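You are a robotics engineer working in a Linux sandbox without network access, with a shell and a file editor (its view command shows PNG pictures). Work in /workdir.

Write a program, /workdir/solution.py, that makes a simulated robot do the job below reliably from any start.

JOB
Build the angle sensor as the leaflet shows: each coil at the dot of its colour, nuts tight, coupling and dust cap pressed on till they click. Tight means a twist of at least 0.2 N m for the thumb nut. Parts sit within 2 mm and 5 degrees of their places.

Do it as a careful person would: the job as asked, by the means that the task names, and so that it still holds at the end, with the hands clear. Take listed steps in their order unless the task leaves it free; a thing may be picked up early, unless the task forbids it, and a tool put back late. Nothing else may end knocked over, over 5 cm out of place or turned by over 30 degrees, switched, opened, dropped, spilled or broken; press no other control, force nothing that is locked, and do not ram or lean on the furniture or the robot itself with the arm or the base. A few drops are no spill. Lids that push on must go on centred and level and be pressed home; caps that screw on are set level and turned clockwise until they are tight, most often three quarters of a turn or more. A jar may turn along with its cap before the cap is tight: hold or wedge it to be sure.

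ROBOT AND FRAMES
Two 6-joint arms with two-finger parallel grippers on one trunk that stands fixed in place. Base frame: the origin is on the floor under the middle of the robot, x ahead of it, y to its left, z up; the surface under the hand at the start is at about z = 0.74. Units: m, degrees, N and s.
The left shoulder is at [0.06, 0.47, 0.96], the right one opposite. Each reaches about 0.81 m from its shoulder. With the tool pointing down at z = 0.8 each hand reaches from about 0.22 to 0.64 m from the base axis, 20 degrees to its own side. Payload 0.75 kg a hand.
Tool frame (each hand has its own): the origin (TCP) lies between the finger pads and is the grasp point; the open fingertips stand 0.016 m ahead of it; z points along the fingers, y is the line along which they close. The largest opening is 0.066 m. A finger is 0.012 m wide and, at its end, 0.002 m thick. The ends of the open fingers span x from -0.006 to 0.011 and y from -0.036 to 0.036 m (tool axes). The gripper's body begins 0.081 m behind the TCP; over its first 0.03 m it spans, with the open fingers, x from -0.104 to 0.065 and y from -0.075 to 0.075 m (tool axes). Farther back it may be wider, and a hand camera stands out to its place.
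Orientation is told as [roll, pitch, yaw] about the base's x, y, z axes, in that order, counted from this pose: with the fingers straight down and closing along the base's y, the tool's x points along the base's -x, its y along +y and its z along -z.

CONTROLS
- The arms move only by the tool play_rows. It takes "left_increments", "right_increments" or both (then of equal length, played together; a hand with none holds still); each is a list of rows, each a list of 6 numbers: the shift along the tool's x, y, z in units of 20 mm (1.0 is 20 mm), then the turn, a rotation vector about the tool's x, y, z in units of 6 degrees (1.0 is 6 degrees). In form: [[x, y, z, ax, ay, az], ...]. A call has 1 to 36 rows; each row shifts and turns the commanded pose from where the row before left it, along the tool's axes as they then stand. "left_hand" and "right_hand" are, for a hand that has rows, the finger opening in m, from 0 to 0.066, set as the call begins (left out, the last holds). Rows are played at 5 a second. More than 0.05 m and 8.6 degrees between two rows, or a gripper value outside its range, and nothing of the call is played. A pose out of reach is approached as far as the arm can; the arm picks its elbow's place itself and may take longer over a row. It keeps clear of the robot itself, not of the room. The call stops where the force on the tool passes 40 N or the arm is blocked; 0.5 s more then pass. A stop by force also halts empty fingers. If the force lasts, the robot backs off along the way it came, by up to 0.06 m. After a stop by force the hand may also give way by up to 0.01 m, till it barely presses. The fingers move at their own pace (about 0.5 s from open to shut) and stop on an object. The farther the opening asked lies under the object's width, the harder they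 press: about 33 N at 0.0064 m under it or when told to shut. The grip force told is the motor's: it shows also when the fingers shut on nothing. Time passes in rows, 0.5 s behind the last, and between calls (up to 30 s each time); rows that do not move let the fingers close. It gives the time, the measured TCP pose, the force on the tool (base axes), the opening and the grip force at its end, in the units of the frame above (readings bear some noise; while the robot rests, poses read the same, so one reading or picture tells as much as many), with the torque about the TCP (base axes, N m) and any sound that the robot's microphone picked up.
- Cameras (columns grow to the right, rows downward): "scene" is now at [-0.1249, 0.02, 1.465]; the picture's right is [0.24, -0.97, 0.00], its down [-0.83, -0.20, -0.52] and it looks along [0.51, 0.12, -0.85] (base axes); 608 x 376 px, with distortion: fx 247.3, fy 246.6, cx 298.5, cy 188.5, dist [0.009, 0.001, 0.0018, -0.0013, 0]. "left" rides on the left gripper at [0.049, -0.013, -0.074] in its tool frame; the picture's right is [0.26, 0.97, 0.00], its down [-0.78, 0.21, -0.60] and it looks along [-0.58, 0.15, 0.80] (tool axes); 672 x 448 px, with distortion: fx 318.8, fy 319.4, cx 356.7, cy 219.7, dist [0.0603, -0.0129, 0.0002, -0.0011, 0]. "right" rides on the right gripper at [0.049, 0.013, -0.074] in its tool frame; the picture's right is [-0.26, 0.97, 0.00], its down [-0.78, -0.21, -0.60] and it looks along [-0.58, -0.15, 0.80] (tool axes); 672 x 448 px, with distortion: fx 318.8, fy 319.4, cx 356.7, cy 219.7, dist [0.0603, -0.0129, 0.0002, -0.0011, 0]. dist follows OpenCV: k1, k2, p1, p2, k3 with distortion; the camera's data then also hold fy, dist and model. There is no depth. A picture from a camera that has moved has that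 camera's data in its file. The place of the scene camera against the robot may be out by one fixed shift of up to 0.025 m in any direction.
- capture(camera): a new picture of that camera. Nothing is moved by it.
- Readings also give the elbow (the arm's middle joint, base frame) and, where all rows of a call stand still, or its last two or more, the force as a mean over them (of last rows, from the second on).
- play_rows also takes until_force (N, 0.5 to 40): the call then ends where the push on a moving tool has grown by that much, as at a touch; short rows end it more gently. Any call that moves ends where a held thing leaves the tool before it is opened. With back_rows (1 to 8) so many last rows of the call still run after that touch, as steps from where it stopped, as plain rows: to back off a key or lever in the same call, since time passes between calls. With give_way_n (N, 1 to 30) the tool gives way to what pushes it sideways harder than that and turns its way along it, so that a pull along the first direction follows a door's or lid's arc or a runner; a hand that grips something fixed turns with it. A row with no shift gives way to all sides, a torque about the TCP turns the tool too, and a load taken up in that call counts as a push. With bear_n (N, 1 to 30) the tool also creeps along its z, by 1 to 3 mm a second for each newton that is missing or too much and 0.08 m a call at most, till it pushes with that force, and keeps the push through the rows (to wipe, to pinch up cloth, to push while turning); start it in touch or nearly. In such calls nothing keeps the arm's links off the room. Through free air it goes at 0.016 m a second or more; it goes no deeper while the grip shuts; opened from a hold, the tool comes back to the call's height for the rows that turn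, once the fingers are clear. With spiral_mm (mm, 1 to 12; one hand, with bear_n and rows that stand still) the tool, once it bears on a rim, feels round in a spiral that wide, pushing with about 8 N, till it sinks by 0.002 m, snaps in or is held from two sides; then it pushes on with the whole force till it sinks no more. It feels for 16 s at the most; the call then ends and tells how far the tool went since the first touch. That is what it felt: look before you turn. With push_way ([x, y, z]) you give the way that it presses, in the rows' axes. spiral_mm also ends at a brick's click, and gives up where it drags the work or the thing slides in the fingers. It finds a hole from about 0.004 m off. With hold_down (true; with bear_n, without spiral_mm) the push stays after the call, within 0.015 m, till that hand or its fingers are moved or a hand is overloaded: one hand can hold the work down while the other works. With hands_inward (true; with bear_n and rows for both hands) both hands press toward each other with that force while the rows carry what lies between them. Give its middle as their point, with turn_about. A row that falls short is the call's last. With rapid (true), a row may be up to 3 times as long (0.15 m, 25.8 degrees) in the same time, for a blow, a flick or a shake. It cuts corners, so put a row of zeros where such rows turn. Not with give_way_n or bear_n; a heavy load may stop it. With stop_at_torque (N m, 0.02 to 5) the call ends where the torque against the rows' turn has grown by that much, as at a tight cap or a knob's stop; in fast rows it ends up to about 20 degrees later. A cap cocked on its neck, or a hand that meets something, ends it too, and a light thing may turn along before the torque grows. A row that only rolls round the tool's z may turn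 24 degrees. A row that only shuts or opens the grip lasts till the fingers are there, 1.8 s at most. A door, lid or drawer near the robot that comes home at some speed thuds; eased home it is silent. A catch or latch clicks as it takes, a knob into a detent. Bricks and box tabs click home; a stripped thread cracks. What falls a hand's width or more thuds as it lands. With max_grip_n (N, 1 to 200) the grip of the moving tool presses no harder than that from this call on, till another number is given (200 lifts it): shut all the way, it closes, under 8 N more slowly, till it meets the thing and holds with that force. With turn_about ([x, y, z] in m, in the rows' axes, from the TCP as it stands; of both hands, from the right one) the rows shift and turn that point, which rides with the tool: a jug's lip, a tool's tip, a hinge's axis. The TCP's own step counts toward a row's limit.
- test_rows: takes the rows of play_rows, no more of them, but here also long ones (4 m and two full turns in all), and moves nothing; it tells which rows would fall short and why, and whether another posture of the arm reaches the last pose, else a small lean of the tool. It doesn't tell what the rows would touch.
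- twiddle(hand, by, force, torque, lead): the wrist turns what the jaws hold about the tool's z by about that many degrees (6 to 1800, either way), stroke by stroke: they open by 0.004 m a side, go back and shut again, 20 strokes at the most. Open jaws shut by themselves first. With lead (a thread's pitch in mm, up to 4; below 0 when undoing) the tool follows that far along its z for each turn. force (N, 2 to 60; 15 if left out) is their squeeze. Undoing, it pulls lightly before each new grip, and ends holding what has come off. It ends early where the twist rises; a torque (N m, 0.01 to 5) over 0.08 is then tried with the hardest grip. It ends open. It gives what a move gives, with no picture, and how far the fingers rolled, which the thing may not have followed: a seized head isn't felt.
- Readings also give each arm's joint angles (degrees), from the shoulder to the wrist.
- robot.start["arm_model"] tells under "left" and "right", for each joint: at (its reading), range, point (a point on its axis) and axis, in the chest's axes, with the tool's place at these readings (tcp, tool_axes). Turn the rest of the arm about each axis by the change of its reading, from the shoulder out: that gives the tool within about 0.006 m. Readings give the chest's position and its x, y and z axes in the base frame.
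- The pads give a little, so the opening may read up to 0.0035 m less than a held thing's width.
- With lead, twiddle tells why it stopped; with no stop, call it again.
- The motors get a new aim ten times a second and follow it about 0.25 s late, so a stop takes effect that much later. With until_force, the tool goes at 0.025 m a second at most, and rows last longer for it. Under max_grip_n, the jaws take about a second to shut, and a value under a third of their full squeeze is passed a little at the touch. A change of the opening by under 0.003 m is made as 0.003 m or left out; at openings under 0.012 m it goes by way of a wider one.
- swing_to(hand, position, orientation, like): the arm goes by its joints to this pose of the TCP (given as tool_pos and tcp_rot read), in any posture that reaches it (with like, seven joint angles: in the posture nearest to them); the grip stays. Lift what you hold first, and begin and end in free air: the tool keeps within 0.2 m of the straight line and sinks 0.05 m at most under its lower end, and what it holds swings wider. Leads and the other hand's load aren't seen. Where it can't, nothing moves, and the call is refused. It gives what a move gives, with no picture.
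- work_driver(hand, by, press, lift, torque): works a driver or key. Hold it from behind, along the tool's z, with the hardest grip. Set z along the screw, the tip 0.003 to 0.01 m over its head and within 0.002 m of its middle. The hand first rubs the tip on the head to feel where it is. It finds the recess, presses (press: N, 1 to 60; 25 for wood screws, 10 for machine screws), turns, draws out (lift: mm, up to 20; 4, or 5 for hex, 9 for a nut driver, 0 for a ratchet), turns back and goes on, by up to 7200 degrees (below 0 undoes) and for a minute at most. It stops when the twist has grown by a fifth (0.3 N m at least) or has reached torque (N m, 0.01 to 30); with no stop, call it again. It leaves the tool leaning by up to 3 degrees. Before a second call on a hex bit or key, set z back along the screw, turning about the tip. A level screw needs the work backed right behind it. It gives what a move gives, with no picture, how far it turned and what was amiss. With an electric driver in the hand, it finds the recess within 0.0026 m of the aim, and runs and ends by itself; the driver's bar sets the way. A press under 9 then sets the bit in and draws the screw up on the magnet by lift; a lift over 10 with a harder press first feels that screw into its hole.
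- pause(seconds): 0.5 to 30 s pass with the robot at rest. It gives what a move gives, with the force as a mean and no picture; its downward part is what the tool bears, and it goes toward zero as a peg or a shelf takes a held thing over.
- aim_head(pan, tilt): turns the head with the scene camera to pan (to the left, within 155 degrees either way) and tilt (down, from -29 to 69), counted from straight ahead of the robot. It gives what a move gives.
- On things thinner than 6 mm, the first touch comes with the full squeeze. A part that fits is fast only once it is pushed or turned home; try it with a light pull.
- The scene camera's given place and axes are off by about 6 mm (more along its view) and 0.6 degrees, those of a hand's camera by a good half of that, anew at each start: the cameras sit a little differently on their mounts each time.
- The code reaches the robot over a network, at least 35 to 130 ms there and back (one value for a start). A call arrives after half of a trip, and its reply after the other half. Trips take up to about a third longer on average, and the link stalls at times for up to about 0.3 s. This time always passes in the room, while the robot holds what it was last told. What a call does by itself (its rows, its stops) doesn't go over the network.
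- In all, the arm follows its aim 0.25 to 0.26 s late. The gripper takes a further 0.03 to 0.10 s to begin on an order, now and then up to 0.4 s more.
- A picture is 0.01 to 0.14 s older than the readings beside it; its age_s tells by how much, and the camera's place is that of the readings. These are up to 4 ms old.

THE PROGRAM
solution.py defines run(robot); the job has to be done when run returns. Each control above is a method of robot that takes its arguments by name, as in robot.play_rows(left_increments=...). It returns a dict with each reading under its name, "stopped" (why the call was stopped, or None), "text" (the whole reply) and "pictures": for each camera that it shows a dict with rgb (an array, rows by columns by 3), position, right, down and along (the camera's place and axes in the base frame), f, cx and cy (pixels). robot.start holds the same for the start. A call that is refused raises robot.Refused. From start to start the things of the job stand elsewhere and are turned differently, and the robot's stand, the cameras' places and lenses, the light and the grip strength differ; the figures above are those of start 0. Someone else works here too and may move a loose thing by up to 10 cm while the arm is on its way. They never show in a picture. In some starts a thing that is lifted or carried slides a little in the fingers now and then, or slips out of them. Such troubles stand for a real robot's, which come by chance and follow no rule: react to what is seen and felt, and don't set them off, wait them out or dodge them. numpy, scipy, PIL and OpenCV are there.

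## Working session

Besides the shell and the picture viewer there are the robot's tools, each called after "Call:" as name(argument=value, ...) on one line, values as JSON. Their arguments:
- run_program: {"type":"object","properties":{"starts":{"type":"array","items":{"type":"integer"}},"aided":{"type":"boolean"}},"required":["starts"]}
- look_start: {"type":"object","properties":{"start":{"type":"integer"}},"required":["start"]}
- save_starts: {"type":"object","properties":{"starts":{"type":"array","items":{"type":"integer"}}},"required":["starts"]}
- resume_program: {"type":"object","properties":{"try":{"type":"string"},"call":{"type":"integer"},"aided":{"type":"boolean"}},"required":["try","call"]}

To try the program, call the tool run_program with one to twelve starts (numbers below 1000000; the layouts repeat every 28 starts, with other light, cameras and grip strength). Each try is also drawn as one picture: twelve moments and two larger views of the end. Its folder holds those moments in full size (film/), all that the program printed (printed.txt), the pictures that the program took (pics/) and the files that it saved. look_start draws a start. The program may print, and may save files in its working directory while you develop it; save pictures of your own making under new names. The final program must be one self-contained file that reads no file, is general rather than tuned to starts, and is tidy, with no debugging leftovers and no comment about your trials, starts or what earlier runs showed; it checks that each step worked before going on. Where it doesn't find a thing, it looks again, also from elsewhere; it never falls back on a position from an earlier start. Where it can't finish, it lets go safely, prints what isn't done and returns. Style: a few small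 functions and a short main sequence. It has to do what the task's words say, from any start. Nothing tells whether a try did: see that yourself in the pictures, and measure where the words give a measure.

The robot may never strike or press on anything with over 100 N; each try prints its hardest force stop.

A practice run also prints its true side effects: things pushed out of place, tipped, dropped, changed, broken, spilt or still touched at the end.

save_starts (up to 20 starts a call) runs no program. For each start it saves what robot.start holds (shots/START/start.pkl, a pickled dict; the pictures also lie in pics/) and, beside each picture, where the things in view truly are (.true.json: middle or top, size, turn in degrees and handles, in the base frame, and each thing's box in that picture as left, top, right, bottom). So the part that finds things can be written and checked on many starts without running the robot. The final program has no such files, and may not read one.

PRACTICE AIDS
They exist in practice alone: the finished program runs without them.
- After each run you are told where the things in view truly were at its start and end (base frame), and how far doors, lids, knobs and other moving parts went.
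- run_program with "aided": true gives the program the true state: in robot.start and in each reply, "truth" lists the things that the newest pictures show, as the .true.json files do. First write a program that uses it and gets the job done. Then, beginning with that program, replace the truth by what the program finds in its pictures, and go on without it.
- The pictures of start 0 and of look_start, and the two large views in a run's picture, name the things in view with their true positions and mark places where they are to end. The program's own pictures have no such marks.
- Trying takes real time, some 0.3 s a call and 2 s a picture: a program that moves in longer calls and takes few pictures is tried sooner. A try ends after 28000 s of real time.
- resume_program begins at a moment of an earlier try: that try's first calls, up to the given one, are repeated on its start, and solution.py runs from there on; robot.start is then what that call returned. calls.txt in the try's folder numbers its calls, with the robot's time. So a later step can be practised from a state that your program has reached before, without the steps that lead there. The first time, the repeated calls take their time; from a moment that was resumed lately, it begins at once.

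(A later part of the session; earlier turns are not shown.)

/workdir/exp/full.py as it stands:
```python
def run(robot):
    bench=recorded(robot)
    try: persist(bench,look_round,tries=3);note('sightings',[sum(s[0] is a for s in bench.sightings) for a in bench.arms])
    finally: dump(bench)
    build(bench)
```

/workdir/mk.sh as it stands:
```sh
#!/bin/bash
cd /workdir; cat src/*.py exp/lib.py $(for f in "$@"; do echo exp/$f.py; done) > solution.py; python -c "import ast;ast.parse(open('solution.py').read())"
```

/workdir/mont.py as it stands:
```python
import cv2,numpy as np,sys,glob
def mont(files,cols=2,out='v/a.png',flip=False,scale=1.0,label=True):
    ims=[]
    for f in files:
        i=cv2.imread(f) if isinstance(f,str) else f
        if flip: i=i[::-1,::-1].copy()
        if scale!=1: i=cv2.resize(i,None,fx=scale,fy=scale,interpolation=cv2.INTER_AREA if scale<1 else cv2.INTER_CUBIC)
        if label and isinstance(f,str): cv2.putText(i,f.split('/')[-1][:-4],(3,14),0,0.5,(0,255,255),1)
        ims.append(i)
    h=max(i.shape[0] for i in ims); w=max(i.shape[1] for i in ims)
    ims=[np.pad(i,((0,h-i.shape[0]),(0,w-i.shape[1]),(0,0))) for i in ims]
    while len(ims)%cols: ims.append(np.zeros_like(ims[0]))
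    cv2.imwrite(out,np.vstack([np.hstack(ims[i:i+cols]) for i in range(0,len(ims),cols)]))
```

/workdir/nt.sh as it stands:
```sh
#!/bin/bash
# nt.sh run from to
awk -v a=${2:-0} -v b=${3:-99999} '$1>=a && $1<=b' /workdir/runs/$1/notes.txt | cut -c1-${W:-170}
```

View /workdir/v/a.png

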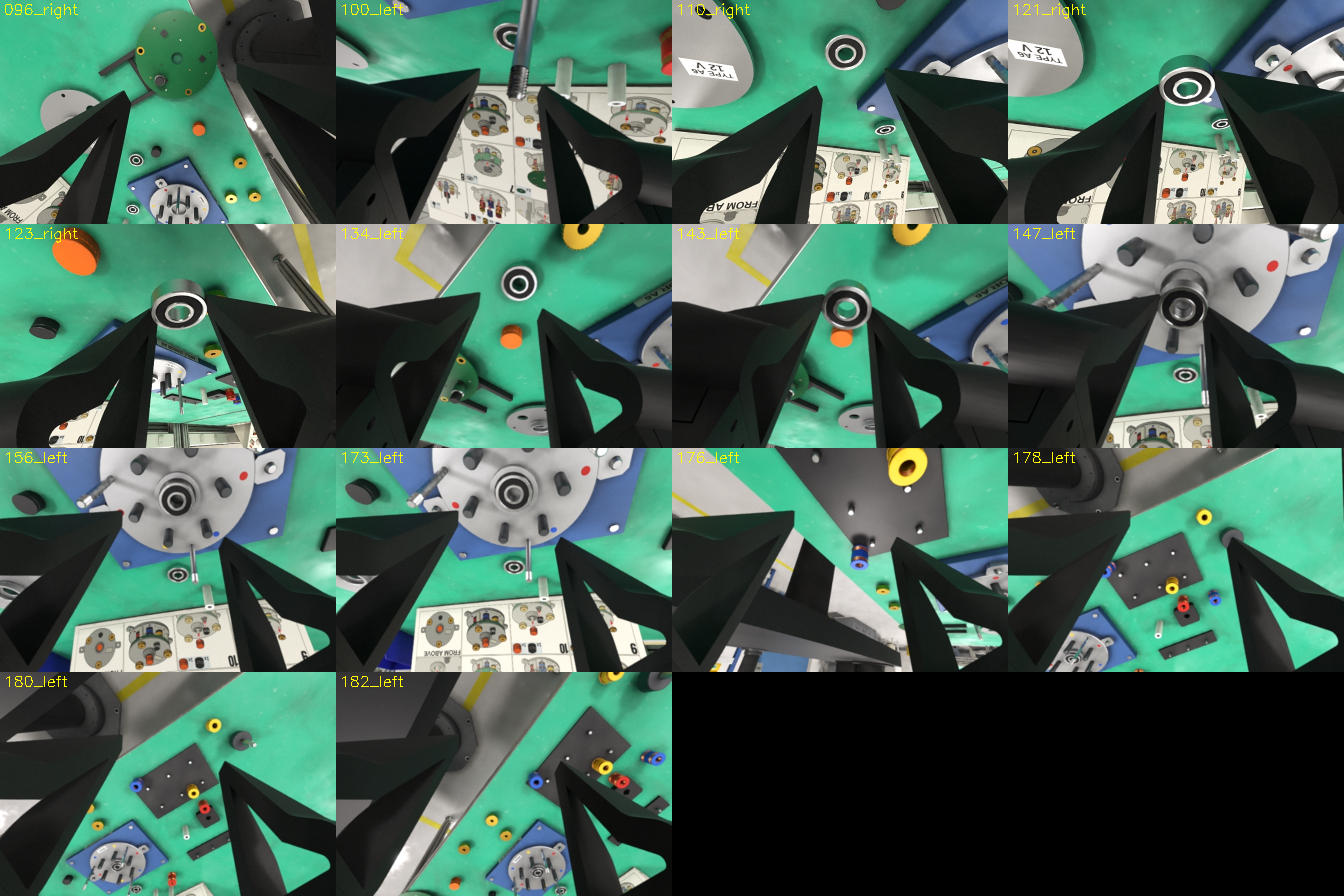

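View /workdir/v/b.png

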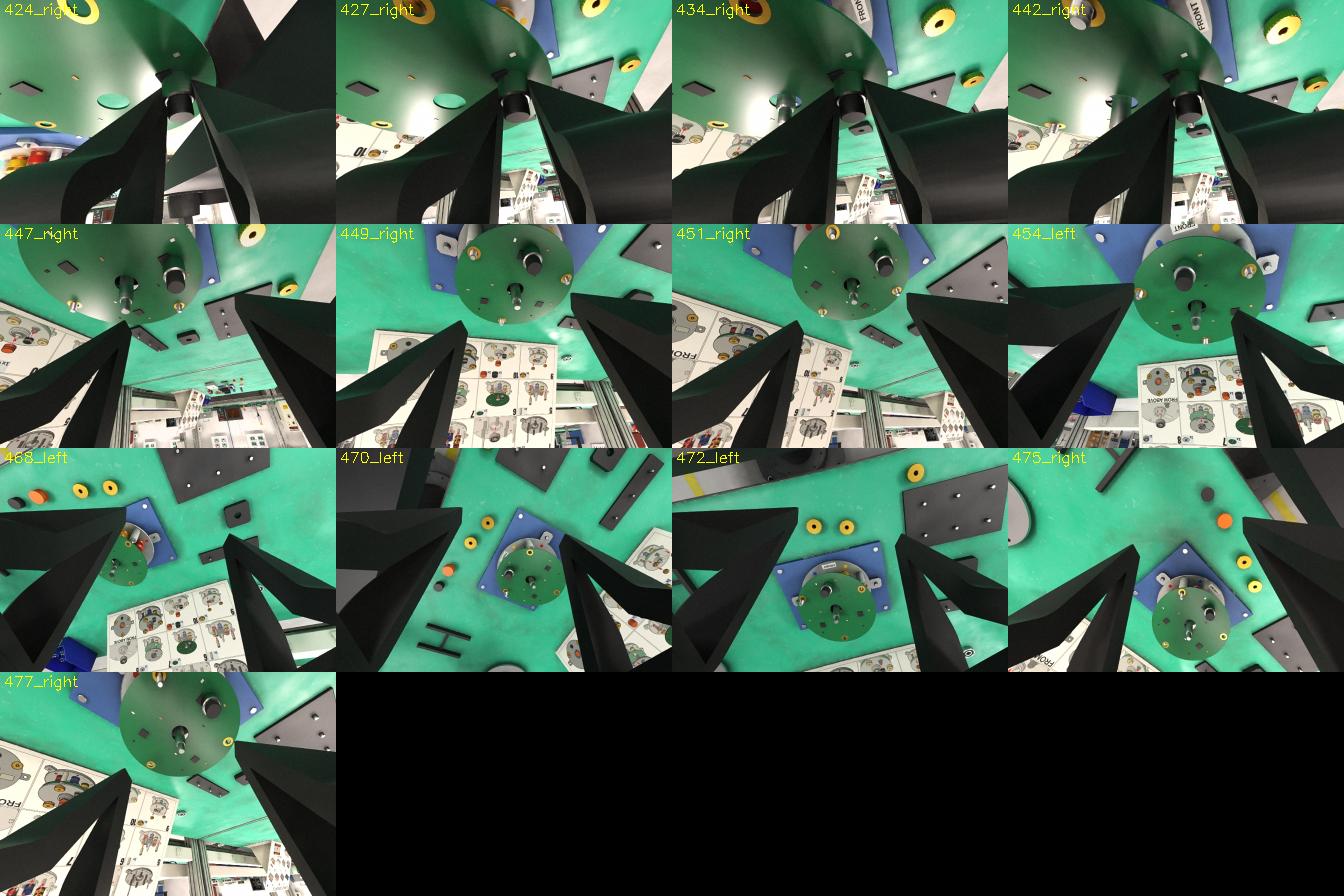

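View /workdir/v/c.png

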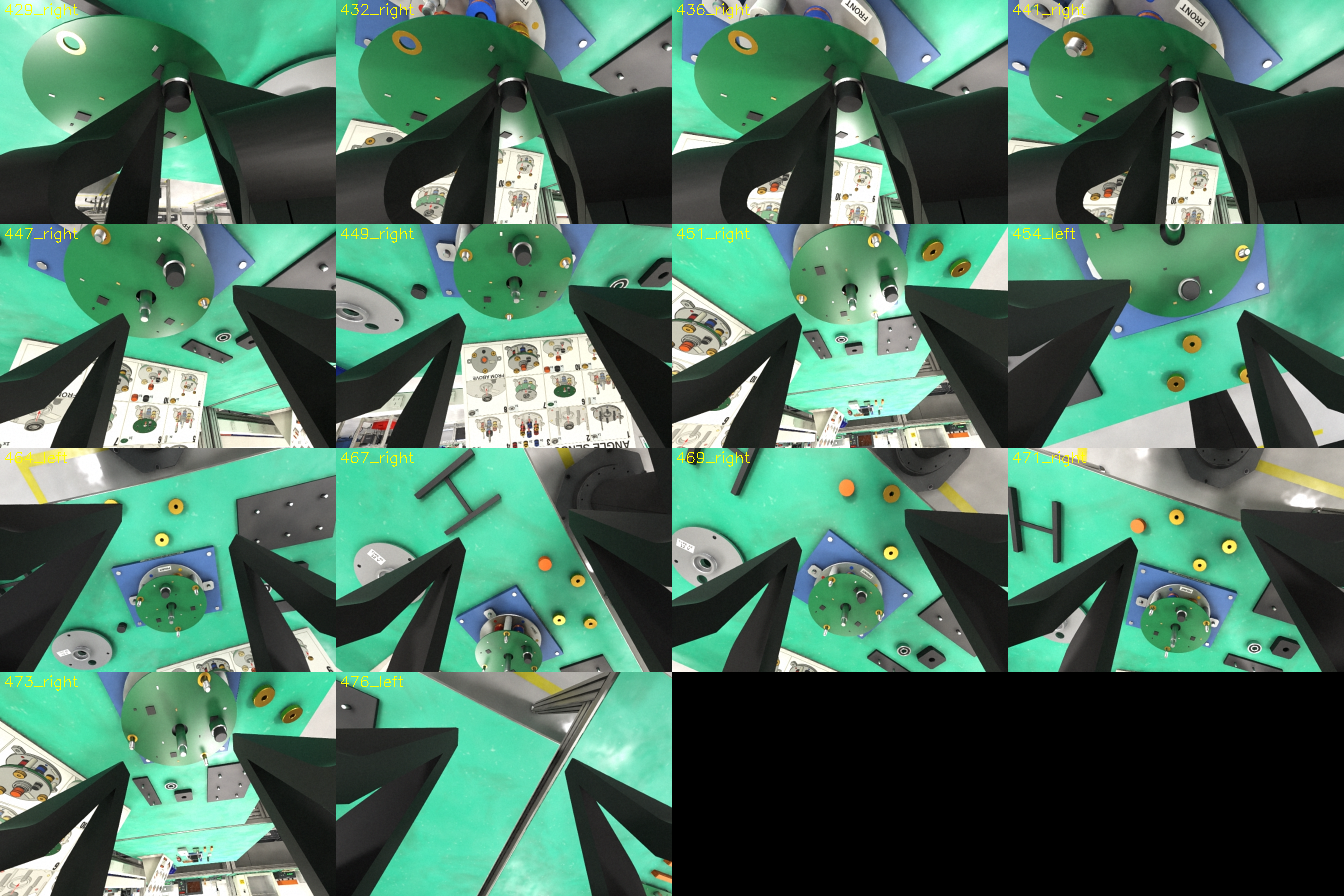

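```bash
cd /workdir && for d in runs/05[0378]_*; do awk -v r=$(basename $d) '/=====/{k=$3} (k==11||k==12)&&/ peck/{p[k]++} (k==11||k==12)&&/ lower /{split($3,a,",");s[k]=s[k]" "a[3]} (k==11||k==12)&&/SEATED/{split($9,a,",");s[k]=s[k]" S("a[3]","a[4]","a[5]")"} END{print r, "B",p[11],s[11]," | P",p[12],s[12]}' $d/notes.txt | tr -d ']' | cut -c1-200; done; ./nt.sh 058_start85 385 450
```

```text
050_start1 B    | P  
050_start15 B    | P  
050_start2 B 1  0.5 S(-0.6,-0.1,-0.0)  | P 1  0.0 S(-0.3,-0.0,0.0)
050_start3 B 1  -0.5 S(-0.3,-0.0,0.0)  | P 1  -0.4 S(0.2,0.0,0.1)
050_start4 B 1  0.2 S(-0.4,-0.0,0.1)  | P 1  0.9 S(-0.3,-0.0,0.0)
050_start5 B 2  9.1 7.8 7.3 S(-0.4,0.2,-0.1)  | P 1  7.9 8.1 S(-0.1,-0.0,-0.2)
050_start6 B 1  -0.1 S(-0.3,-0.2,0.2)  | P 1  5.2 0.4 S(-0.6,0.1,0.1)
050_start7 B 1  7.5 -0.6 S(-0.1,-0.3,0.1)  | P 1  -0.1 S(-0.3,-0.4,-0.0)
050_start8 B 2  0.4 S(-0.4,-0.1,0.1)  | P 1  -0.4 S(-0.2,-0.1,-0.1)
050_start9 B 1  -0.7 S(-0.3,-0.1,0.1)  | P 1  0.2 S(-0.3,-0.2,0.1)
053_start10 B 1  0.7 S(-0.6,-0.1,0.1)  | P 1  6.1 0.4 S(-0.4,0.0,-0.0)
053_start11 B 1  -0.3 S(-0.6,-0.0,-0.0)  | P 3  -0.6 S(-0.6,0.0,0.1)
053_start12 B 1  1.6 0.3 S(-0.4,0.1,0.0)  | P 1  2.0 0.9 S(-0.4,-0.1,0.0)
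053_start13 B 1  0.7 S(-0.4,-0.1,0.0)  | P 1  9.0 8.9 S(-0.1,-0.4,-0.1)
053_start14 B 1  0.4 S(-0.4,-0.1,0.2)  | P 1  0.8 S(-0.4,-0.3,-0.0)
053_start16 B 1  0.6 S(-0.1,-0.4,0.0)  | P 1  0.7 S(-0.7,-0.3,-0.0)
053_start26 B 1  2.4 0.5 S(-0.6,0.1,-0.4)  | P 1  -0.3 S(-0.0,-0.1,-0.4)
053_start27 B 1  1.2 S(-0.4,-0.0,0.2)  | P 1  0.3 S(-0.2,-0.1,0.1)
053_start35 B 1  0.4 S(0.3,-0.2,-0.2)  | P 3  0.4 S(-0.5,-0.5,-0.1)
053_start43 B 1  0.5 S(-0.5,-0.2,0.1)  | P 1  -0.7 S(0.2,-0.0,-0.0)
057_start56 B 1  0.5 S(-0.3,-0.0,0.2)  | P 1  0.4 S(0.0,-0.1,-0.1)
057_start73 B 1  0.3 S(-0.1,0.1,0.1)  | P 1  -0.0 S(-0.4,-0.0,0.1)
057_start74 B 1  0.0 S(-0.3,-0.1,0.1)  | P 1  0.7 S(0.1,-0.3,-0.2)
057_start75 B 1  -0.1 S(-0.6,-0.2,0.1)  | P 1  0.1 S(-0.3,-0.3,-0.2)
057_start76 B 1  2.0 2.2 S(-0.2,-0.1,0.1)  | P 1  0.6 S(-0.0,-0.6,0.0)
057_start77 B    | P  
057_start78 B 1  0.6 S(-0.5,-0.1,-0.0)  | P 1  -0.1 S(-0.9,-0.1,0.4)
057_start79 B 1  -0.3 S(-0.4,-0.0,0.2)  | P 1  0.2 S(0.2,-0.4,0.2)
057_start80 B 1  0.7 S(-0.3,-0.0,0.1)  | P 1  0.3 S(-0.3,-0.5,-0.5)
057_start81 B 1  0.6 S(-0.1,-0.1,0.0)  | P 1  -0.2 S(-0.7,-0.3,0.0)
058_start100 B 1  0.3 S(-0.1,-0.1,-0.0)  | P 1  -0.4 S(-0.2,-0.3,-0.1)
058_start102 B 1  0.9 S(-0.1,-0.2,0.1)  | P 1  -0.6 S(0.3,-0.4,-0.2)
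058_start105 B 1  0.3 S(-0.2,-0.2,0.1)  | P 1  6.5 2.6 2.5 S(-0.6,-0.3,-0.1)
058_start109 B 1  0.2 S(-0.2,-0.0,-0.1)  | P 1  -0.5 S(-0.4,-0.1,-0.0)
058_start110 B 1  -0.1 S(-0.5,0.1,-0.2)  | P 1  -0.2 S(-0.1,0.1,0.2)
058_start85 B 2  9.9 10.0 S(9.5,-0.0,0.0) S(9.4,0.0,-0.1) -0.6 S(-0.8,-0.1,0.0)  | P 1  0.0 S(-0.3,-0.0,0.1)
058_start86 B 1  -0.3 S(-0.0,-0.2,0.0)  | P 1  5.3 1.0 S(-0.4,-0.1,0.0)
058_start88 B 2  7.8 5.5 5.4 S(-0.5,0.0,0.0)  | P 1  -0.3 S(-0.3,0.1,-0.0)
058_start91 B 1  0.8 S(-0.2,0.0,0.1)  | P 1  0.2 S(-0.2,-0.3,-0.1)
058_start99 B 1  5.9 5.6 S(-0.6,-0.1,0.0)  | P 1  0.3 S(-0.5,0.1,0.1)
387 sensor 0.53 954 [-0.5,0.0,-0.4,0.2,-0.2,0.2]
387 SEATED? 0.72 65 [0.1,-0.0,0.0,-0.1,0.2,0.0] free 0.72 86 [0.3,-0.2,1.1,-0.7,-0.8,-39.9] true [0.5,0.1,0.7] 0
387 ===== 11 circuit board t 590 cpu 65 rss [345,213]
387 travel 1 1 -3.65
389 sensor 0.67 1513 [-0.2,-0.1,-0.8,0.3,-0.1,0.3]
389 lean 0.54 214 [0.0,-0.0,-0.2,0.2,0.3,0.0]
389 route circuit board 1 right 0.1 5.0 0.01 0.0839806
389 travel 1 1 -3.0
390 travel 1 1 -3.0
392 loose 0.89 0 [0.8,0.6,-0.3,-0.2,-0.1,0.1]
395 gripped 16.8 [0.3,-0.1,-0.7] q3 133.43
397 held 0.68 154 [0.5,0.1,-0.9,0.1,-0.1,-0.3]
397 travel 1 1 -3.07
400 held 0.66 154 [-0.1,-0.2,0.1,0.1,-0.0,0.2]
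400 sensor 0.62 224 [0.5,0.2,-0.7,0.0,-0.0,0.0]
400   true-mine [0.0,-0.5,0.2] tilt 0 0.3
405 held 0.65 154 [0.0,0.0,-0.1,-0.1,-0.0,-0.0]
405 sensor 0.67 171 [0.3,0.2,-0.5,0.1,-0.0,0.1]
405   true-mine [0.5,-0.0,0.4] tilt 0 0.2
408  peck 0 [-1.3,-0.5] -0.2 dz -5.9
409 lower [1.5,1.1,9.9]
410 lower [1.5,1.4,10.0]
411 held 0.64 137 [-0.2,0.2,-0.3,0.6,0.3,-0.5]
411 sensor 0.62 193 [0.5,0.2,-0.4,-0.0,-0.0,0.0]
411   true-mine [0.8,-0.6,-0.0] tilt 1 0.7
416 sensor 0.54 258 [0.0,0.1,-0.4,0.0,-0.0,-0.0]
416 SEATED? 0.15 280 [-0.1,-0.1,-0.0,-0.1,-0.0,-0.0] free 0.7 287 [0.6,0.7,9.5,-0.0,0.0,0.2] true [1.0,0.9,10.4] 0
416 travel 1 1 -3.0
418 sensor 0.53 121 [-0.0,0.4,-0.2,0.0,0.0,-0.0]
418 SEATED? 0.13 251 [0.1,-0.2,-0.1,0.2,0.1,0.1] free 0.71 247 [0.7,0.7,9.4,0.0,-0.1,0.1] true [1.0,0.6,10.2] 0
418 !! The circuit board is not in its seat yet.
418 travel 1 1 -3.0
420 sensor 0.11 1520 [-0.2,-0.2,-0.1,-0.0,-0.1,0.1]
420 lean 0.18 213 [0.1,0.1,0.2,0.2,-0.0,0.0]
420 route circuit board 1 right 5.68 0.0 0.15 5.528219
420 route circuit board 1 right 5.68 0.0 0.15 5.528219
420 travel 1 1 -3.0
422 loose 0.7 0 [-0.4,-0.2,-0.1,0.1,0.1,0.0]
425 gripped 16.8 [-0.4,0.1,0.7] q3 52.15
428 held 0.66 178 [0.7,-0.2,-0.4,0.2,-0.0,-0.1]
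428 travel 1 1 -3.0
431 held 0.68 178 [-0.0,-0.0,0.0,-0.0,-0.2,0.0]
431 sensor 0.15 38 [-0.7,2.1,0.1,-0.0,-0.0,-0.0]
431   true-mine [0.3,-0.4,0.6] tilt 0 0.2
438 held 0.69 178 [-0.0,0.0,-0.0,-0.0,0.2,0.0]
438 sensor 0.32 41 [-0.7,-0.1,0.0,-0.0,-0.0,0.0]
438   true-mine [-1.0,-0.7,0.2] tilt 0 0.2
440  peck 0 [-0.2,0.4] -0.1 dz -7.0
441 lower [0.6,0.5,-0.6]
442 held 0.6 135 [0.1,-0.1,-0.2,0.2,0.6,-0.1]
442 sensor 0.57 146 [-0.1,-0.4,-0.2,0.1,0.0,-0.0]
442   true-mine [0.2,0.1,0.4] tilt 0 0.3
447 sensor 0.58 145 [-0.2,-0.2,0.2,-0.0,0.1,-0.0]
447 SEATED? 0.63 201 [-0.2,-0.3,-0.5,-0.1,-0.3,0.2] free 0.64 201 [-0.2,-0.3,-0.8,-0.1,0.0,0.2] true [0.2,-0.8,-0.2] 0
447 ===== 12 end plate t 669 cpu 74 rss [345,215]
447 travel 1 1 -3.0
449 sensor 0.67 494 [-0.2,-0.6,-0.8,0.0,0.0,0.1]
449 lean 0.4 96 [0.2,0.1,0.2,-0.1,0.3,0.0]
449 route end plate 1 right 0.23 10.0 0.04 0.19351329
449 travel 1 1 -3.0
```

```bash
cd /workdir && python -c "
from mont import mont
mont(['runs/059_start123/pics/447_right.png','runs/059_start123/pics/477_right.png','runs/059_start125/pics/447_right.png','runs/059_start125/pics/441_right.png'],2)"; sed -n 425,470p runs/059_start123/calls.txt | tr '\n' ';'; cat runs/059_start123/pics/447_right.json
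```

```text
425 683.9 s capture;426 686.4 s play_rows;427 686.5 s capture;428 689.5 s play_rows;429 693.4 s play_rows;430 693.5 s capture;431 695.9 s play_rows;432 696.0 s capture;433 702.7 s play_rows;434 705.0 s play_rows;435 705.1 s capture;436 708.3 s play_rows;437 708.5 s capture;438 710.7 s play_rows;439 710.8 s capture;440 712.7 s play_rows;441 712.9 s capture;442 715.4 s play_rows;443 715.5 s capture;444 717.4 s play_rows;445 717.5 s capture;446 720.1 s play_rows;447 720.2 s capture;448 721.5 s play_rows;449 721.6 s capture;450 723.2 s play_rows;451 723.4 s capture;452 724.8 s play_rows;453 725.1 s capture;454 728.1 s play_rows;455 728.2 s capture;456 730.1 s play_rows;457 730.2 s capture;458 731.6 s play_rows;459 731.8 s capture;460 735.6 s play_rows;461 737.4 s play_rows;462 737.5 s capture;463 739.8 s play_rows;464 739.9 s capture;465 743.1 s play_rows;466 743.2 s capture;467 745.2 s play_rows;468 745.4 s capture;469 748.0 s play_rows;470 748.1 s capture;{"position": [0.3441, 0.015, 0.929], "right": [-0.8792, 0.4459, 0.168], "down": [0.3363, 0.3309, 0.8816], "along": [0.3375, 0.8317, -0.4409], "f": 318.8, "cx": 356.7, "cy": 219.7, "fy": 319.4, "dist": [0.0603, -0.0129, 0.0002, -0.0011, 0], "model": "radial", "age_s": 0.035}
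```

View /workdir/v/a.png

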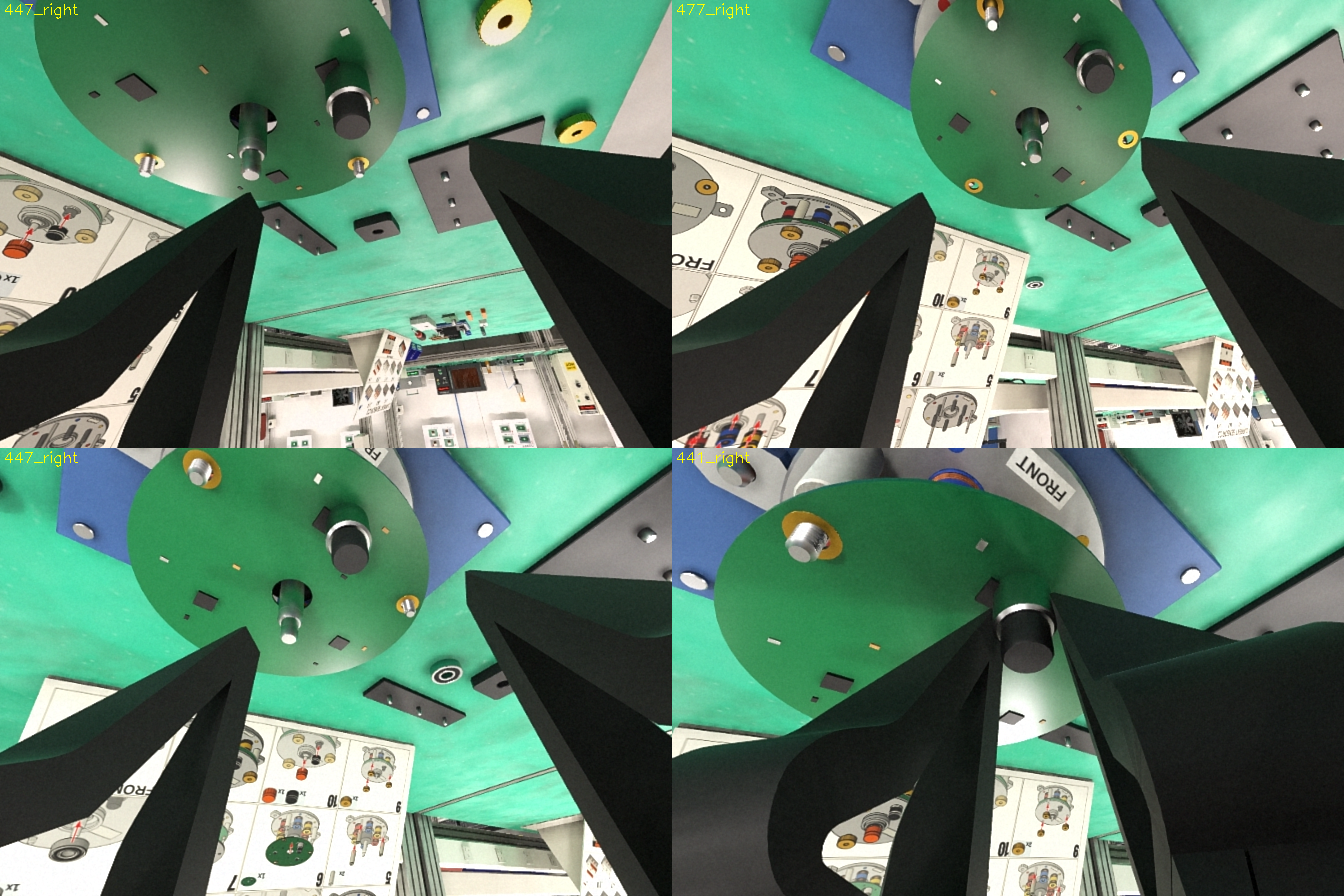

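```bash
cd /workdir && cat exp/res.py exp/res.txt; ls exp; sed 's/build(bench)/build(bench,1)/' exp/full.py > exp/first.py; ./mk.sh first; ./nt.sh 053_start10 85 135 | grep -v found; cat sub.py
```

```text
def run(robot):
    import glob
    best=[]
    for line in open('/workdir/exp/res.txt').read().strip().split('\n'):
        run_,n,upto=line.split()
        bench=restore(robot,run_,int(n))
        best.append((sum(np.linalg.norm(a.reading[:3,3]-robot.start[a.name+'_tool_pos']) for a in bench.arms),line))
    run_,n,upto=min(best)[1].split()
    if min(best)[0]>0.002: _print('MISMATCH',min(best))
    bench=restore(robot,run_,int(n));build(bench,int(upto))
053_start35 88 1
053_start16 87 1
050_start4 86 1
053_start10 84 1
e1.py
e10.py
e11.py
e12.py
e13.py
e14.py
e15.py
e16.py
e17.py
e18.py
e19.py
e2.py
e20.py
e21.py
e22.py
e23.py
e24.py
e3.py
e4.py
e5.py
e6.py
e7.py
e8.py
e9.py
full.py
kin.py
lib.py
peck.py
res.py
res.txt
87 loose 0.71 0 [-0.0,-0.6,-1.5,-0.3,0.4,-0.1]
93 gripped 30.5 [2.5,0.2,2.3] q3 41.75
95 held 0.69 174 [-1.3,-0.2,2.4,0.6,0.8,-0.8]
98 held 0.6 65 [-0.4,0.2,1.1,-0.7,-2.8,0.8]
98 sensor 0.58 448 [-0.7,0.9,0.2,0.2,0.0,0.1]
98   true-mine [-0.9,2.5,2.3] tilt 2 3.2
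102 rim 3.6
103  peck 0 [1.8,-0.2] -0.0 dz -1.2
108 sensor 0.75 600 [-0.7,0.9,0.0,0.1,0.0,0.1]
108 SEATED? 0.23 165 [-0.4,0.1,-0.1,0.1,-0.0,-0.0] free 0.49 176 [0.4,-1.5,1.9,6.7,-4.9,103.7] true [0.7,-0.9,3.0] 11
112 press 4 [-0.2,0.9,4.2]  l 0.42 10
113 press 8 [0.8,0.4,2.5]  l 0.42 10
114 press 12 [1.0,0.4,2.3]  l 0.42 10
115 press 16 [1.2,0.5,2.2]  l 0.42 10
116 press 20 [1.2,0.4,2.1]  l 0.42 10
117 press 24 [0.8,1.4,-1.1]  l 0.42 10
118 press 28 [1.0,1.4,-1.3]  l 0.42 10
122 sensor 0.76 631 [-0.7,0.4,-0.2,0.1,-0.1,-0.0]
122 SEATED? 0.74 166 [-0.1,0.0,-0.1,0.1,0.0,-0.0] free 0.77 166 [0.1,-0.3,-1.2,-0.7,0.7,-0.0] true [0.7,-0.4,0.2] 0
122 ===== 1 yellow coil t 206 cpu 33 rss [272,184]
122 route yellow coil 1 left 0.62 20.0 0.13 0.48640138
124 loose 0.83 0 [1.0,-0.0,-3.1,-1.7,-0.2,0.2]
127 gripped 22.4 [-2.3,-0.7,-0.7] q3 122.13
129 held 0.72 102 [-0.4,-0.1,0.4,0.1,1.8,-0.1]
132 held 0.62 102 [0.2,-0.1,0.1,0.1,0.4,-0.1]
132 sensor 0.71 283 [-0.9,0.2,-0.3,0.2,-0.1,-0.0]
132   true-mine [-1.7,-0.3,0.6] tilt 2 0.2
134  peck 0 [0.4,0.3] 0.0 dz -3.6
135 lower [0.4,-0.1,4.0]
def sub(f,a,b,n=1):
    f=f if '/' in f else [g for g in __import__('glob').glob('/workdir/src/*.py') if g.split('/')[-1].startswith(f)][0]
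    s=open(f).read();assert s.count(a)>=1,(f,a);assert n!=1 or s.count(a)==1,('many',f,a);open(f,'w').write(s.replace(a,b))
def between(f,a,b,new):
    f=[g for g in __import__('glob').glob('/workdir/src/*.py') if g.split('/')[-1].startswith(f)][0]
    s=open(f).read();i=s.index(a);j=s.index(b,i) if b else len(s);open(f,'w').write(s[:i]+new+s[j:])
```

Call:
run_program(starts=[122,150], aided=true)

```text
start 122: the program ran to its end; ended at 201 s after 120 calls; force stops 1, the hardest at 40 N; side effects: none; picture: runs/060_start122/film.png
truly, at the start (base frame, m): coil middle [0.503, 0.372, 0.753], turned -44.0 degrees; coil middle [0.35, 0.477, 0.753], turned 22.0 degrees; coil middle [0.367, 0.277, 0.759], turned -160.0 degrees; coil middle [0.66, 0.177, 0.753], turned -102.0 degrees; coil middle [0.403, 0.369, 0.759], turned 16.0 degrees; coil middle [0.518, 0.438, 0.753], turned 123.0 degrees; ball bearing middle [0.541, -0.053, 0.745], turned 73.0 degrees; ball bearing middle [0.635, 0.067, 0.745], turned 114.0 degrees; magnet shaft middle [0.405, 0.509, 0.779], turned 4.0 degrees; spacer middle [0.538, 0.298, 0.759], turned 153.0 degrees; spacer middle [0.701, 0.148, 0.759], turned -169.0 degrees; spacer middle [0.685, 0.102, 0.759], turned -83.0 degrees; round circuit board middle [0.355, -0.193, 0.761], turned 109.0 degrees; end plate middle [0.591, -0.181, 0.751], turned -78.0 degrees; thumb nut middle [0.353, 0.149, 0.747], turned 148.0 degrees; thumb nut middle [0.402, 0.133, 0.747], turned -79.0 degrees
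truly, at the end (base frame, m): coil middle [0.503, 0.372, 0.753], turned -44.0 degrees; coil middle [0.35, 0.477, 0.753], turned 22.0 degrees; coil middle [0.367, 0.277, 0.759], turned -160.0 degrees; coil middle [0.66, 0.177, 0.753], turned -102.0 degrees; coil middle [0.403, 0.369, 0.759], turned 16.0 degrees; coil middle [0.518, 0.438, 0.753], turned 123.0 degrees; ball bearing middle [0.541, -0.053, 0.745], turned 73.0 degrees; ball bearing middle [0.52, 0.1, 0.765], turned 80.0 degrees; magnet shaft middle [0.405, 0.509, 0.779], turned 4.0 degrees; spacer middle [0.538, 0.298, 0.759], turned 153.0 degrees; spacer middle [0.701, 0.148, 0.759], turned -169.0 degrees; spacer middle [0.685, 0.102, 0.759], turned -83.0 degrees; round circuit board middle [0.355, -0.193, 0.761], turned 109.0 degrees; end plate middle [0.591, -0.181, 0.751], turned -78.0 degrees; thumb nut middle [0.353, 0.149, 0.747], turned 148.0 degrees; thumb nut middle [0.402, 0.133, 0.747], turned -79.0 degrees
fitted 1 cpu 29 rss [275, 206]

start 150: the program ran to its end; ended at 315 s after 177 calls; force stops 1, the hardest at 40 N; side effects: none; picture: runs/060_start150/film.png
truly, at the start (base frame, m): coil middle [0.503, 0.372, 0.753], turned -44.0 degrees; coil middle [0.35, 0.477, 0.753], turned 22.0 degrees; coil middle [0.367, 0.277, 0.759], turned -160.0 degrees; coil middle [0.66, 0.177, 0.753], turned -102.0 degrees; coil middle [0.403, 0.369, 0.759], turned 16.0 degrees; coil middle [0.518, 0.438, 0.753], turned 123.0 degrees; ball bearing middle [0.541, -0.053, 0.745], turned 73.0 degrees; ball bearing middle [0.635, 0.067, 0.745], turned 114.0 degrees; magnet shaft middle [0.405, 0.509, 0.779], turned 4.0 degrees; spacer middle [0.538, 0.298, 0.759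], turned 153.0 degrees; spacer middle [0.701, 0.148, 0.759], turned -169.0 degrees; spacer middle [0.685, 0.102, 0.759], turned -83.0 degrees; round circuit board middle [0.355, -0.193, 0.761], turned 109.0 degrees; end plate middle [0.591, -0.181, 0.751], turned -78.0 degrees; thumb nut middle [0.353, 0.149, 0.747], turned 148.0 degrees; thumb nut middle [0.402, 0.133, 0.747], turned -79.0 degrees
truly, at the end (base frame, m): coil middle [0.503, 0.372, 0.753], turned -44.0 degrees; coil middle [0.35, 0.477, 0.753], turned 22.0 degrees; coil middle [0.367, 0.277, 0.759], turned -160.0 degrees; coil middle [0.66, 0.177, 0.753], turned -102.0 degrees; coil middle [0.403, 0.369, 0.759], turned 16.0 degrees; coil middle [0.518, 0.438, 0.753], turned 123.0 degrees; ball bearing middle [0.52, 0.1, 0.765], turned 50.0 degrees; ball bearing middle [0.635, 0.067, 0.745], turned 114.0 degrees; magnet shaft middle [0.405, 0.509, 0.779], turned 4.0 degrees; spacer middle [0.538, 0.298, 0.759], turned 153.0 degrees; spacer middle [0.701, 0.148, 0.759], turned -169.0 degrees; spacer middle [0.685, 0.102, 0.759], turned -83.0 degrees; round circuit board middle [0.355, -0.193, 0.761], turned 109.0 degrees; end plate middle [0.591, -0.181, 0.751], turned -78.0 degrees; thumb nut middle [0.353, 0.149, 0.747], turned 148.0 degrees; thumb nut middle [0.402, 0.133, 0.747], turned -79.0 degrees
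fitted 1 cpu 49 rss [286, 196]
```

```bash
cd /workdir && for r in 060_start122 060_start150; do echo $r; ./nt.sh $r 83 135 | grep -v "found\|travel\|press\|sensor"; done; cat t51.py; cat t64.py
```

```text
060_start122
85 loose 0.63 0 [-0.6,0.9,0.4,3.7,1.1,0.2]
93 gripped 30.6 [0.3,-1.8,2.2] q3 41.85
95 held 0.68 176 [-0.8,-0.4,3.1,0.7,1.5,-0.9]
98 held 0.58 65 [-0.1,-0.2,0.1,0.7,-1.4,-0.9]
98   true-mine [-0.7,2.1,1.1] tilt 1 1.6
101 rim 3.9
102  peck 0 [2.3,0.4] -0.0 dz -1.1
107 SEATED? 0.19 161 [-0.1,-0.3,0.1,0.1,0.0,0.0] free 0.62 171 [0.2,0.5,4.0,3.5,-0.4,0.0] true [0.5,-0.1,5.0] 3
115 STOP stopped in row 5 (left hand): the force on the tool passed its limit at 40 N (the readings are from after the 
119 SEATED? 0.74 164 [-0.2,0.3,-0.2,0.0,-0.0,-0.0] free 0.8 165 [-0.2,-0.1,-1.7,-0.4,1.6,0.0] true [0.8,0.4,0.3] 0
060_start150
83 loose 0.62 0 [-0.8,-0.6,0.3,-0.6,0.5,0.1]
86 !! Trying again: something is in the way of the fingers
88 drag 1000.0 2.34 left False inf 50
88 route bearing 1 left 5.6 40.0 2.52 3.0756717
88 route bearing 2 right 4.56 20.0 0.75 0.47930637
91 loose 0.77 0 [1.1,0.5,-1.0,1.3,-1.3,-0.1]
94 gripped 0.0 [1.9,0.3,0.5] q3 50.74
95 !! Trying again: the fingers did not close on the bearing
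97 drag 1000.0 2.39 left False inf 50
97 route bearing 1 left 5.33 40.0 2.25 3.0756717
97 route bearing 2 right 4.4 20.0 0.6 0.47930637
99 loose 0.05 0 [2.0,0.7,0.8,-0.2,-0.2,0.0]
107 route bearing 1 left 6.08 35.0 3.61 2.4742296
107 route bearing 1 left 6.08 35.0 3.61 2.4742296
110 loose 0.18 0 [5.9,-2.4,1.0,1.1,1.7,0.4]
116 route bearing 1 left 5.41 40.0 2.33 3.0756717
116 route bearing 1 left 5.41 40.0 2.33 3.0756717
118 loose 0.64 0 [-1.1,0.8,0.4,0.4,0.7,0.1]
120 STOP stopped in row 4 (left hand): the force on the tool passed its limit at 40 N (the readings are from after the 
120 !! Trying again: something is in the way of the fingers
122 drag 1000.0 2.37 left False inf 50
122 route bearing 1 right 11.34 50.0 3.36 7.9779844
122 route bearing 2 right 4.0 0.0 0.53 0.13630186
125 loose 0.79 0 [-1.0,-0.3,0.3,-1.1,1.9,0.0]
129 gripped 30.0 [0.2,-0.4,0.1] q3 61.61
131 held 0.64 162 [-1.3,0.4,0.5,0.8,-1.9,0.1]
133 held 0.68 162 [0.2,0.0,-0.1,-1.0,0.5,-0.1]
from dev import *
L=pickle.load(open('runs/%s/log.pkl'%sys.argv[1],'rb'));h=sys.argv[2];sd=SIDES[h];pc=0
for c in L['calls']:
    r=c['reply']
    if int(sys.argv[3])<=c['n']<=int(sys.argv[4]) and h in c['arms']:
        a=c['arms'][h]
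        axes = Rotation.from_euler("xyz", r[h+"_tcp_rot"], degrees=True).as_matrix() @ DOWN
        rd=pose(r[h+'_tool_pos'],axes);q=joints_for(sd,rd);qc=joints_for(sd,a['command'])
        tip=carry(tool_pose(sd,q+L['arms'][h]['offsets']),[.004,0,.015])-L['base'][:3,3]
        print(c['n'],a['rows'],'tip',(tip/MM).round(1),'err',((rd[:3,3]-tool_pose(sd,a['goal'])[:3,3])/MM).round(1),'q-cmd',((q-qc)/DEG).round(1),'way',a['way'][[1,2]].round(1),'w',round(r[h+'_width']/MM,1),'F',np.round(r[h+'_ft_force']).astype(int),'dt',round(r['clock']-pc,1),{k[-4:]:v for k,v in c['args'].items()},r['stopped'] or '')
    pc=r.get('clock') or pc
from t53 import *
import re,time
for run in('053_start35','053_start16','050_start4','053_start10','053_start27','050_start7'):
    cks=sorted(int(re.findall(r'ck(\d+)',f)[0]) for f in glob.glob(f'runs/{run}/ck*'))
    b=restore(R,run,cks[0]);p=max((p for p in b.parts if p.kind is BEARING),key=lambda p:p.middle[0]);t=time.time()
    now=hardship(b,p,stances(p)[0])
    ways = {arm: pressing_pose(b, arm, p, p.middle + MM * UP, (0.0, 0.0), 0.5) for arm in b.arms}
    arm = min(ways, key=lambda a: ways[a][0]);cost,tool,tip=ways[arm]
    w,then=drag_way(b,arm,p,tool,tip);by=None if w is None else carry(w[-1],tip)-carry(tool,tip)
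    print(run,cks[0],round(now,1),arm.name,round(cost,1),int(np.arccos(-tool[2, 2]) / DEG),round(np.arctan2(tool[1,2],tool[0,2])/DEG),by is not None and by/MM,then,round(time.time()-t,1),end=' ')
    if by is not None: p.pose=shifted(p.pose,by);print(shut_in(b,p))
```

```bash
cd /workdir && ./nt.sh 060_start150 78 84 | grep -v found;  python t51.py 060_start150 left 80 87; python t51.py 060_start150 left 116 122;  ./nt.sh 060_start122 78 85 | grep -v found; python t51.py 060_start122 left 82 95; python t51.py 060_start150 right 88 97; python show.py s1 060_start150 83 91 99 110 118 060_start122 85
```

```text
78 travel 1 1 -3.0
80 sightings [9,9]
80 ===== 0 bearing t 132 cpu 20 rss [259,174]
80 route bearing 1 left 5.09 40.0 2.02 3.0756717
80 route bearing 1 left 5.09 40.0 2.02 3.0756717
80 travel 1 1 -3.0
81 travel 1 1 -3.07
83 loose 0.62 0 [-0.8,-0.6,0.3,-0.6,0.5,0.1]
82 20 tip [104.  -22.9  32.6] err [ 1.   2.4 -0.7] q-cmd [-0.4  0.6  1.1  0.1  0.4  0.1] way [ 1. -1.] w 40.1 F [-8  5  2] dt 4.7 {'hand': 0.04} 
84 3 tip [112.  -29.7   4.7] err [ 0.5  1.4 -0.3] q-cmd [-0.3  0.5  1.2 -0.4  0.3  0.5] way [ 1. -1.] w 40.1 F [-10   8   3] dt 1.5 {'ip_n': 60, 'hand': 0.04} 
85 1 tip [111.7 -31.1   4.8] err [ 0.2  0.1 -0.2] q-cmd [-0.3  0.6  1.   0.3  0.3 -0.5] way [ 1. -1.] w 40.1 F [-11   7   3] dt 0.8 {} 
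86 4 tip [121.1 -36.7  -2.1] err [ 3.5 -2.  11.6] q-cmd [-0.2 -0.2  0.8  0.  -0.1 -0.6] way [ 1. -1.] w 40.1 F [-10   8   9] dt 1.5 {} 
87 2 tip [121.8 -38.   -1.8] err [ 0.6 -1.3  0.3] q-cmd [ 0.1  1.7  0.4 -0.2 -0.   0.3] way [-0.  0.] w 40.1 F [ 5 -4 -2] dt 1.0 {} 
117 11 tip [102.2 -24.8  31.8] err [-0.4  1.  -1.4] q-cmd [ 0.2  0.6  1.  -0.2  0.7  0. ] way [ 1. -1.] w 40.1 F [-10   7   2] dt 5.3 {'hand': 0.04} 
119 3 tip [111.3 -31.6   4.7] err [ 0.4 -1.  -0.3] q-cmd [ 0.3  0.8  0.8 -0.3  0.3  0.2] way [ 1. -1.] w 40.1 F [-10   7   3] dt 1.5 {'ip_n': 60, 'hand': 0.04} 
120 4 tip [117.3 -34.   -2.2] err [ 0.4  0.1 11.5] q-cmd [ 0.2 -0.9  2.  -0.3  0.1  0.3] way [ 1. -1.] w 40.1 F [12 -9 -1] dt 1.5 {} stopped in row 4 (left hand): the force on the tool passed its limit at 40 N (the readings are from after the stop); the commanded pose is now the measured one
121 2 tip [117.6 -33.7   2.7] err [0.2 0.3 4.9] q-cmd [ 0.   0.9  0.8 -0.2  0.6  0. ] way [0. 0.] w 40.1 F [ 4 -2 -4] dt 1.1 {} 
122 12 tip [117.5 -34.6 140.2] err [-0.4 -0.8 17.4] q-cmd [-0.   0.8  1.4 -0.1  0.2  0.2] way [-1. -1.] w 40.1 F [ 0  0 -4] dt 3.0 {} 
78 travel 1 1 -3.0
80 travel 1 1 -3.0
82 sightings [9,9]
82 ===== 0 bearing t 138 cpu 24 rss [259,177]
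82 drag 3.6 1.75 left False inf 45
82 route bearing 1 left 6.08 35.0 3.6 2.474225
82 route bearing 1 left 6.08 35.0 3.6 2.474225
82 travel 1 1 -3.0
83 travel 1 1 -3.07
85 loose 0.63 0 [-0.6,0.9,0.4,3.7,1.1,0.2]
84 20 tip [101.9 -22.4  28.8] err [-2.9  3.1 -2.9] q-cmd [-0.2  0.1  2.5 -0.4 -0.   0.3] way [ 1. -1.] w 40.0 F [-10   8   2] dt 4.6 {'hand': 0.04} 
86 3 tip [113.  -29.3   4.3] err [ 1.8  0.9 -0.6] q-cmd [-0.5  0.9  0.6  0.9  0.1 -0.9] way [ 1. -1.] w 40.0 F [-12   9   3] dt 1.4 {'ip_n': 60, 'hand': 0.04} 
87 1 tip [111.9 -31.6   4.4] err [ 0.6 -1.5 -0.5] q-cmd [-0.1  2.9 -0.5 -0.   0.6  0.1] way [-1.  1.] w 40.0 F [10 -7 -5] dt 0.8 {} 
88 1 tip [112.1 -29.8   5.2] err [0.6 0.3 0.3] q-cmd [ 0.3  2.3  0.6 -0.8 -0.2  0.5] way [-1.  1.] w 40.0 F [ 14 -10  -6] dt 0.7 {} 
89 4 tip [116.9 -34.7 -12. ] err [ 0.4 -1.5  2.1] q-cmd [ 0.3  0.7  0.5 -0.4  0.4  0.7] way [ 1. -1.] w 40.0 F [-13   9   3] dt 1.5 {} 
90 1 tip [116.9 -35.1 -11.3] err [ 0.4 -1.7  2.8] q-cmd [ 0.3  2.3  0.4  0.1 -0.1  0.3] way [-1.  1.] w 40.0 F [12 -9 -4] dt 0.8 {} 
91 1 tip [116.3 -34.6 -11.5] err [-0.1 -1.3  2.6] q-cmd [0.3 0.4 0.9 0.1 0.2 0.2] way [ 1. -1.] w 40.0 F [-12   7   5] dt 0.8 {} 
92 1 tip [116.9 -35.  -11.8] err [ 0.4 -1.7  2.3] q-cmd [0.3 0.5 0.2 0.1 0.2 0.1] way [1. 1.] w 40.0 F [ 2 -3  3] dt 0.7 {} 
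93 1 tip [116.8 -35.  -11.9] err [-0.1  0.  -0.1] q-cmd [0.2 0.5 0.3 0.1 0.3 0.2] way [1. 1.] w 30.6 F [-4  1  6] dt 1.0 {'hand': 0.0} 
94 5 tip [115.  -33.1  31.9] err [-1.3  0.2 -3.9] q-cmd [ 0.2  2.8  1.1  0.5  0.1 -0.5] way [-1. -1.] w 30.6 F [ 1  0 -6] dt 1.6 {} 
90 19 tip [  13.9 -155.8   32.2] err [-2.1  0.8 -1.5] q-cmd [ 0.1  0.7  1.  -0.3  0.5  0. ] way [ 1. -1.] w 40.1 F [-8 -8  1] dt 4.4 {'hand': 0.04} 
92 3 tip [  20.9 -154.2    4.1] err [ 0.8 -0.6 -0.6] q-cmd [ 0.1  0.7  0.8  0.3  0.3 -0.2] way [ 1. -1.] w 40.1 F [-8 -8  2] dt 1.5 {'ip_n': 60, 'hand': 0.04} 
93 4 tip [  23.2 -151.8  -14.7] err [ 0.1 -0.2  0.4] q-cmd [-0.3  0.3  1.5  0.3 -0.3 -0. ] way [ 1. -1.] w 40.1 F [-8 -8  2] dt 1.4 {} 
94 1 tip [  25.  -151.4  -14.5] err [1.7 0.4 0.1] q-cmd [-0.2  0.6  0.9 -0.2 -0.2  0.1] way [ 1. -1.] w 0.0 F [-2 -2  0] dt 1.0 {'hand': 0.0} 
95 1 tip [  24.7 -151.8  -14.5] err [1.4 0.1 0.1] q-cmd [-0.2  0.7  0.7 -0.1  0.1  0. ] way [ 1. -1.] w 40.1 F [-8 -9  3] dt 1.0 {'hand': 0.04} 
96 2 tip [  25.  -151.3  -12.9] err [0.4 0.5 1.6] q-cmd [-0.   1.5  0.3  0.3  0.4 -0.1] way [0. 0.] w 40.1 F [-6 -5  0] dt 1.0 {} 
97 13 tip [  25.6 -151.6  117.5] err [ 0.6 -0.4  0.4] q-cmd [ 0.1  2.2  1.3  0.1 -0.3  0.3] way [-1. -1.] w 40.1 F [ 1  1 -4] dt 3.3 {} 
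```

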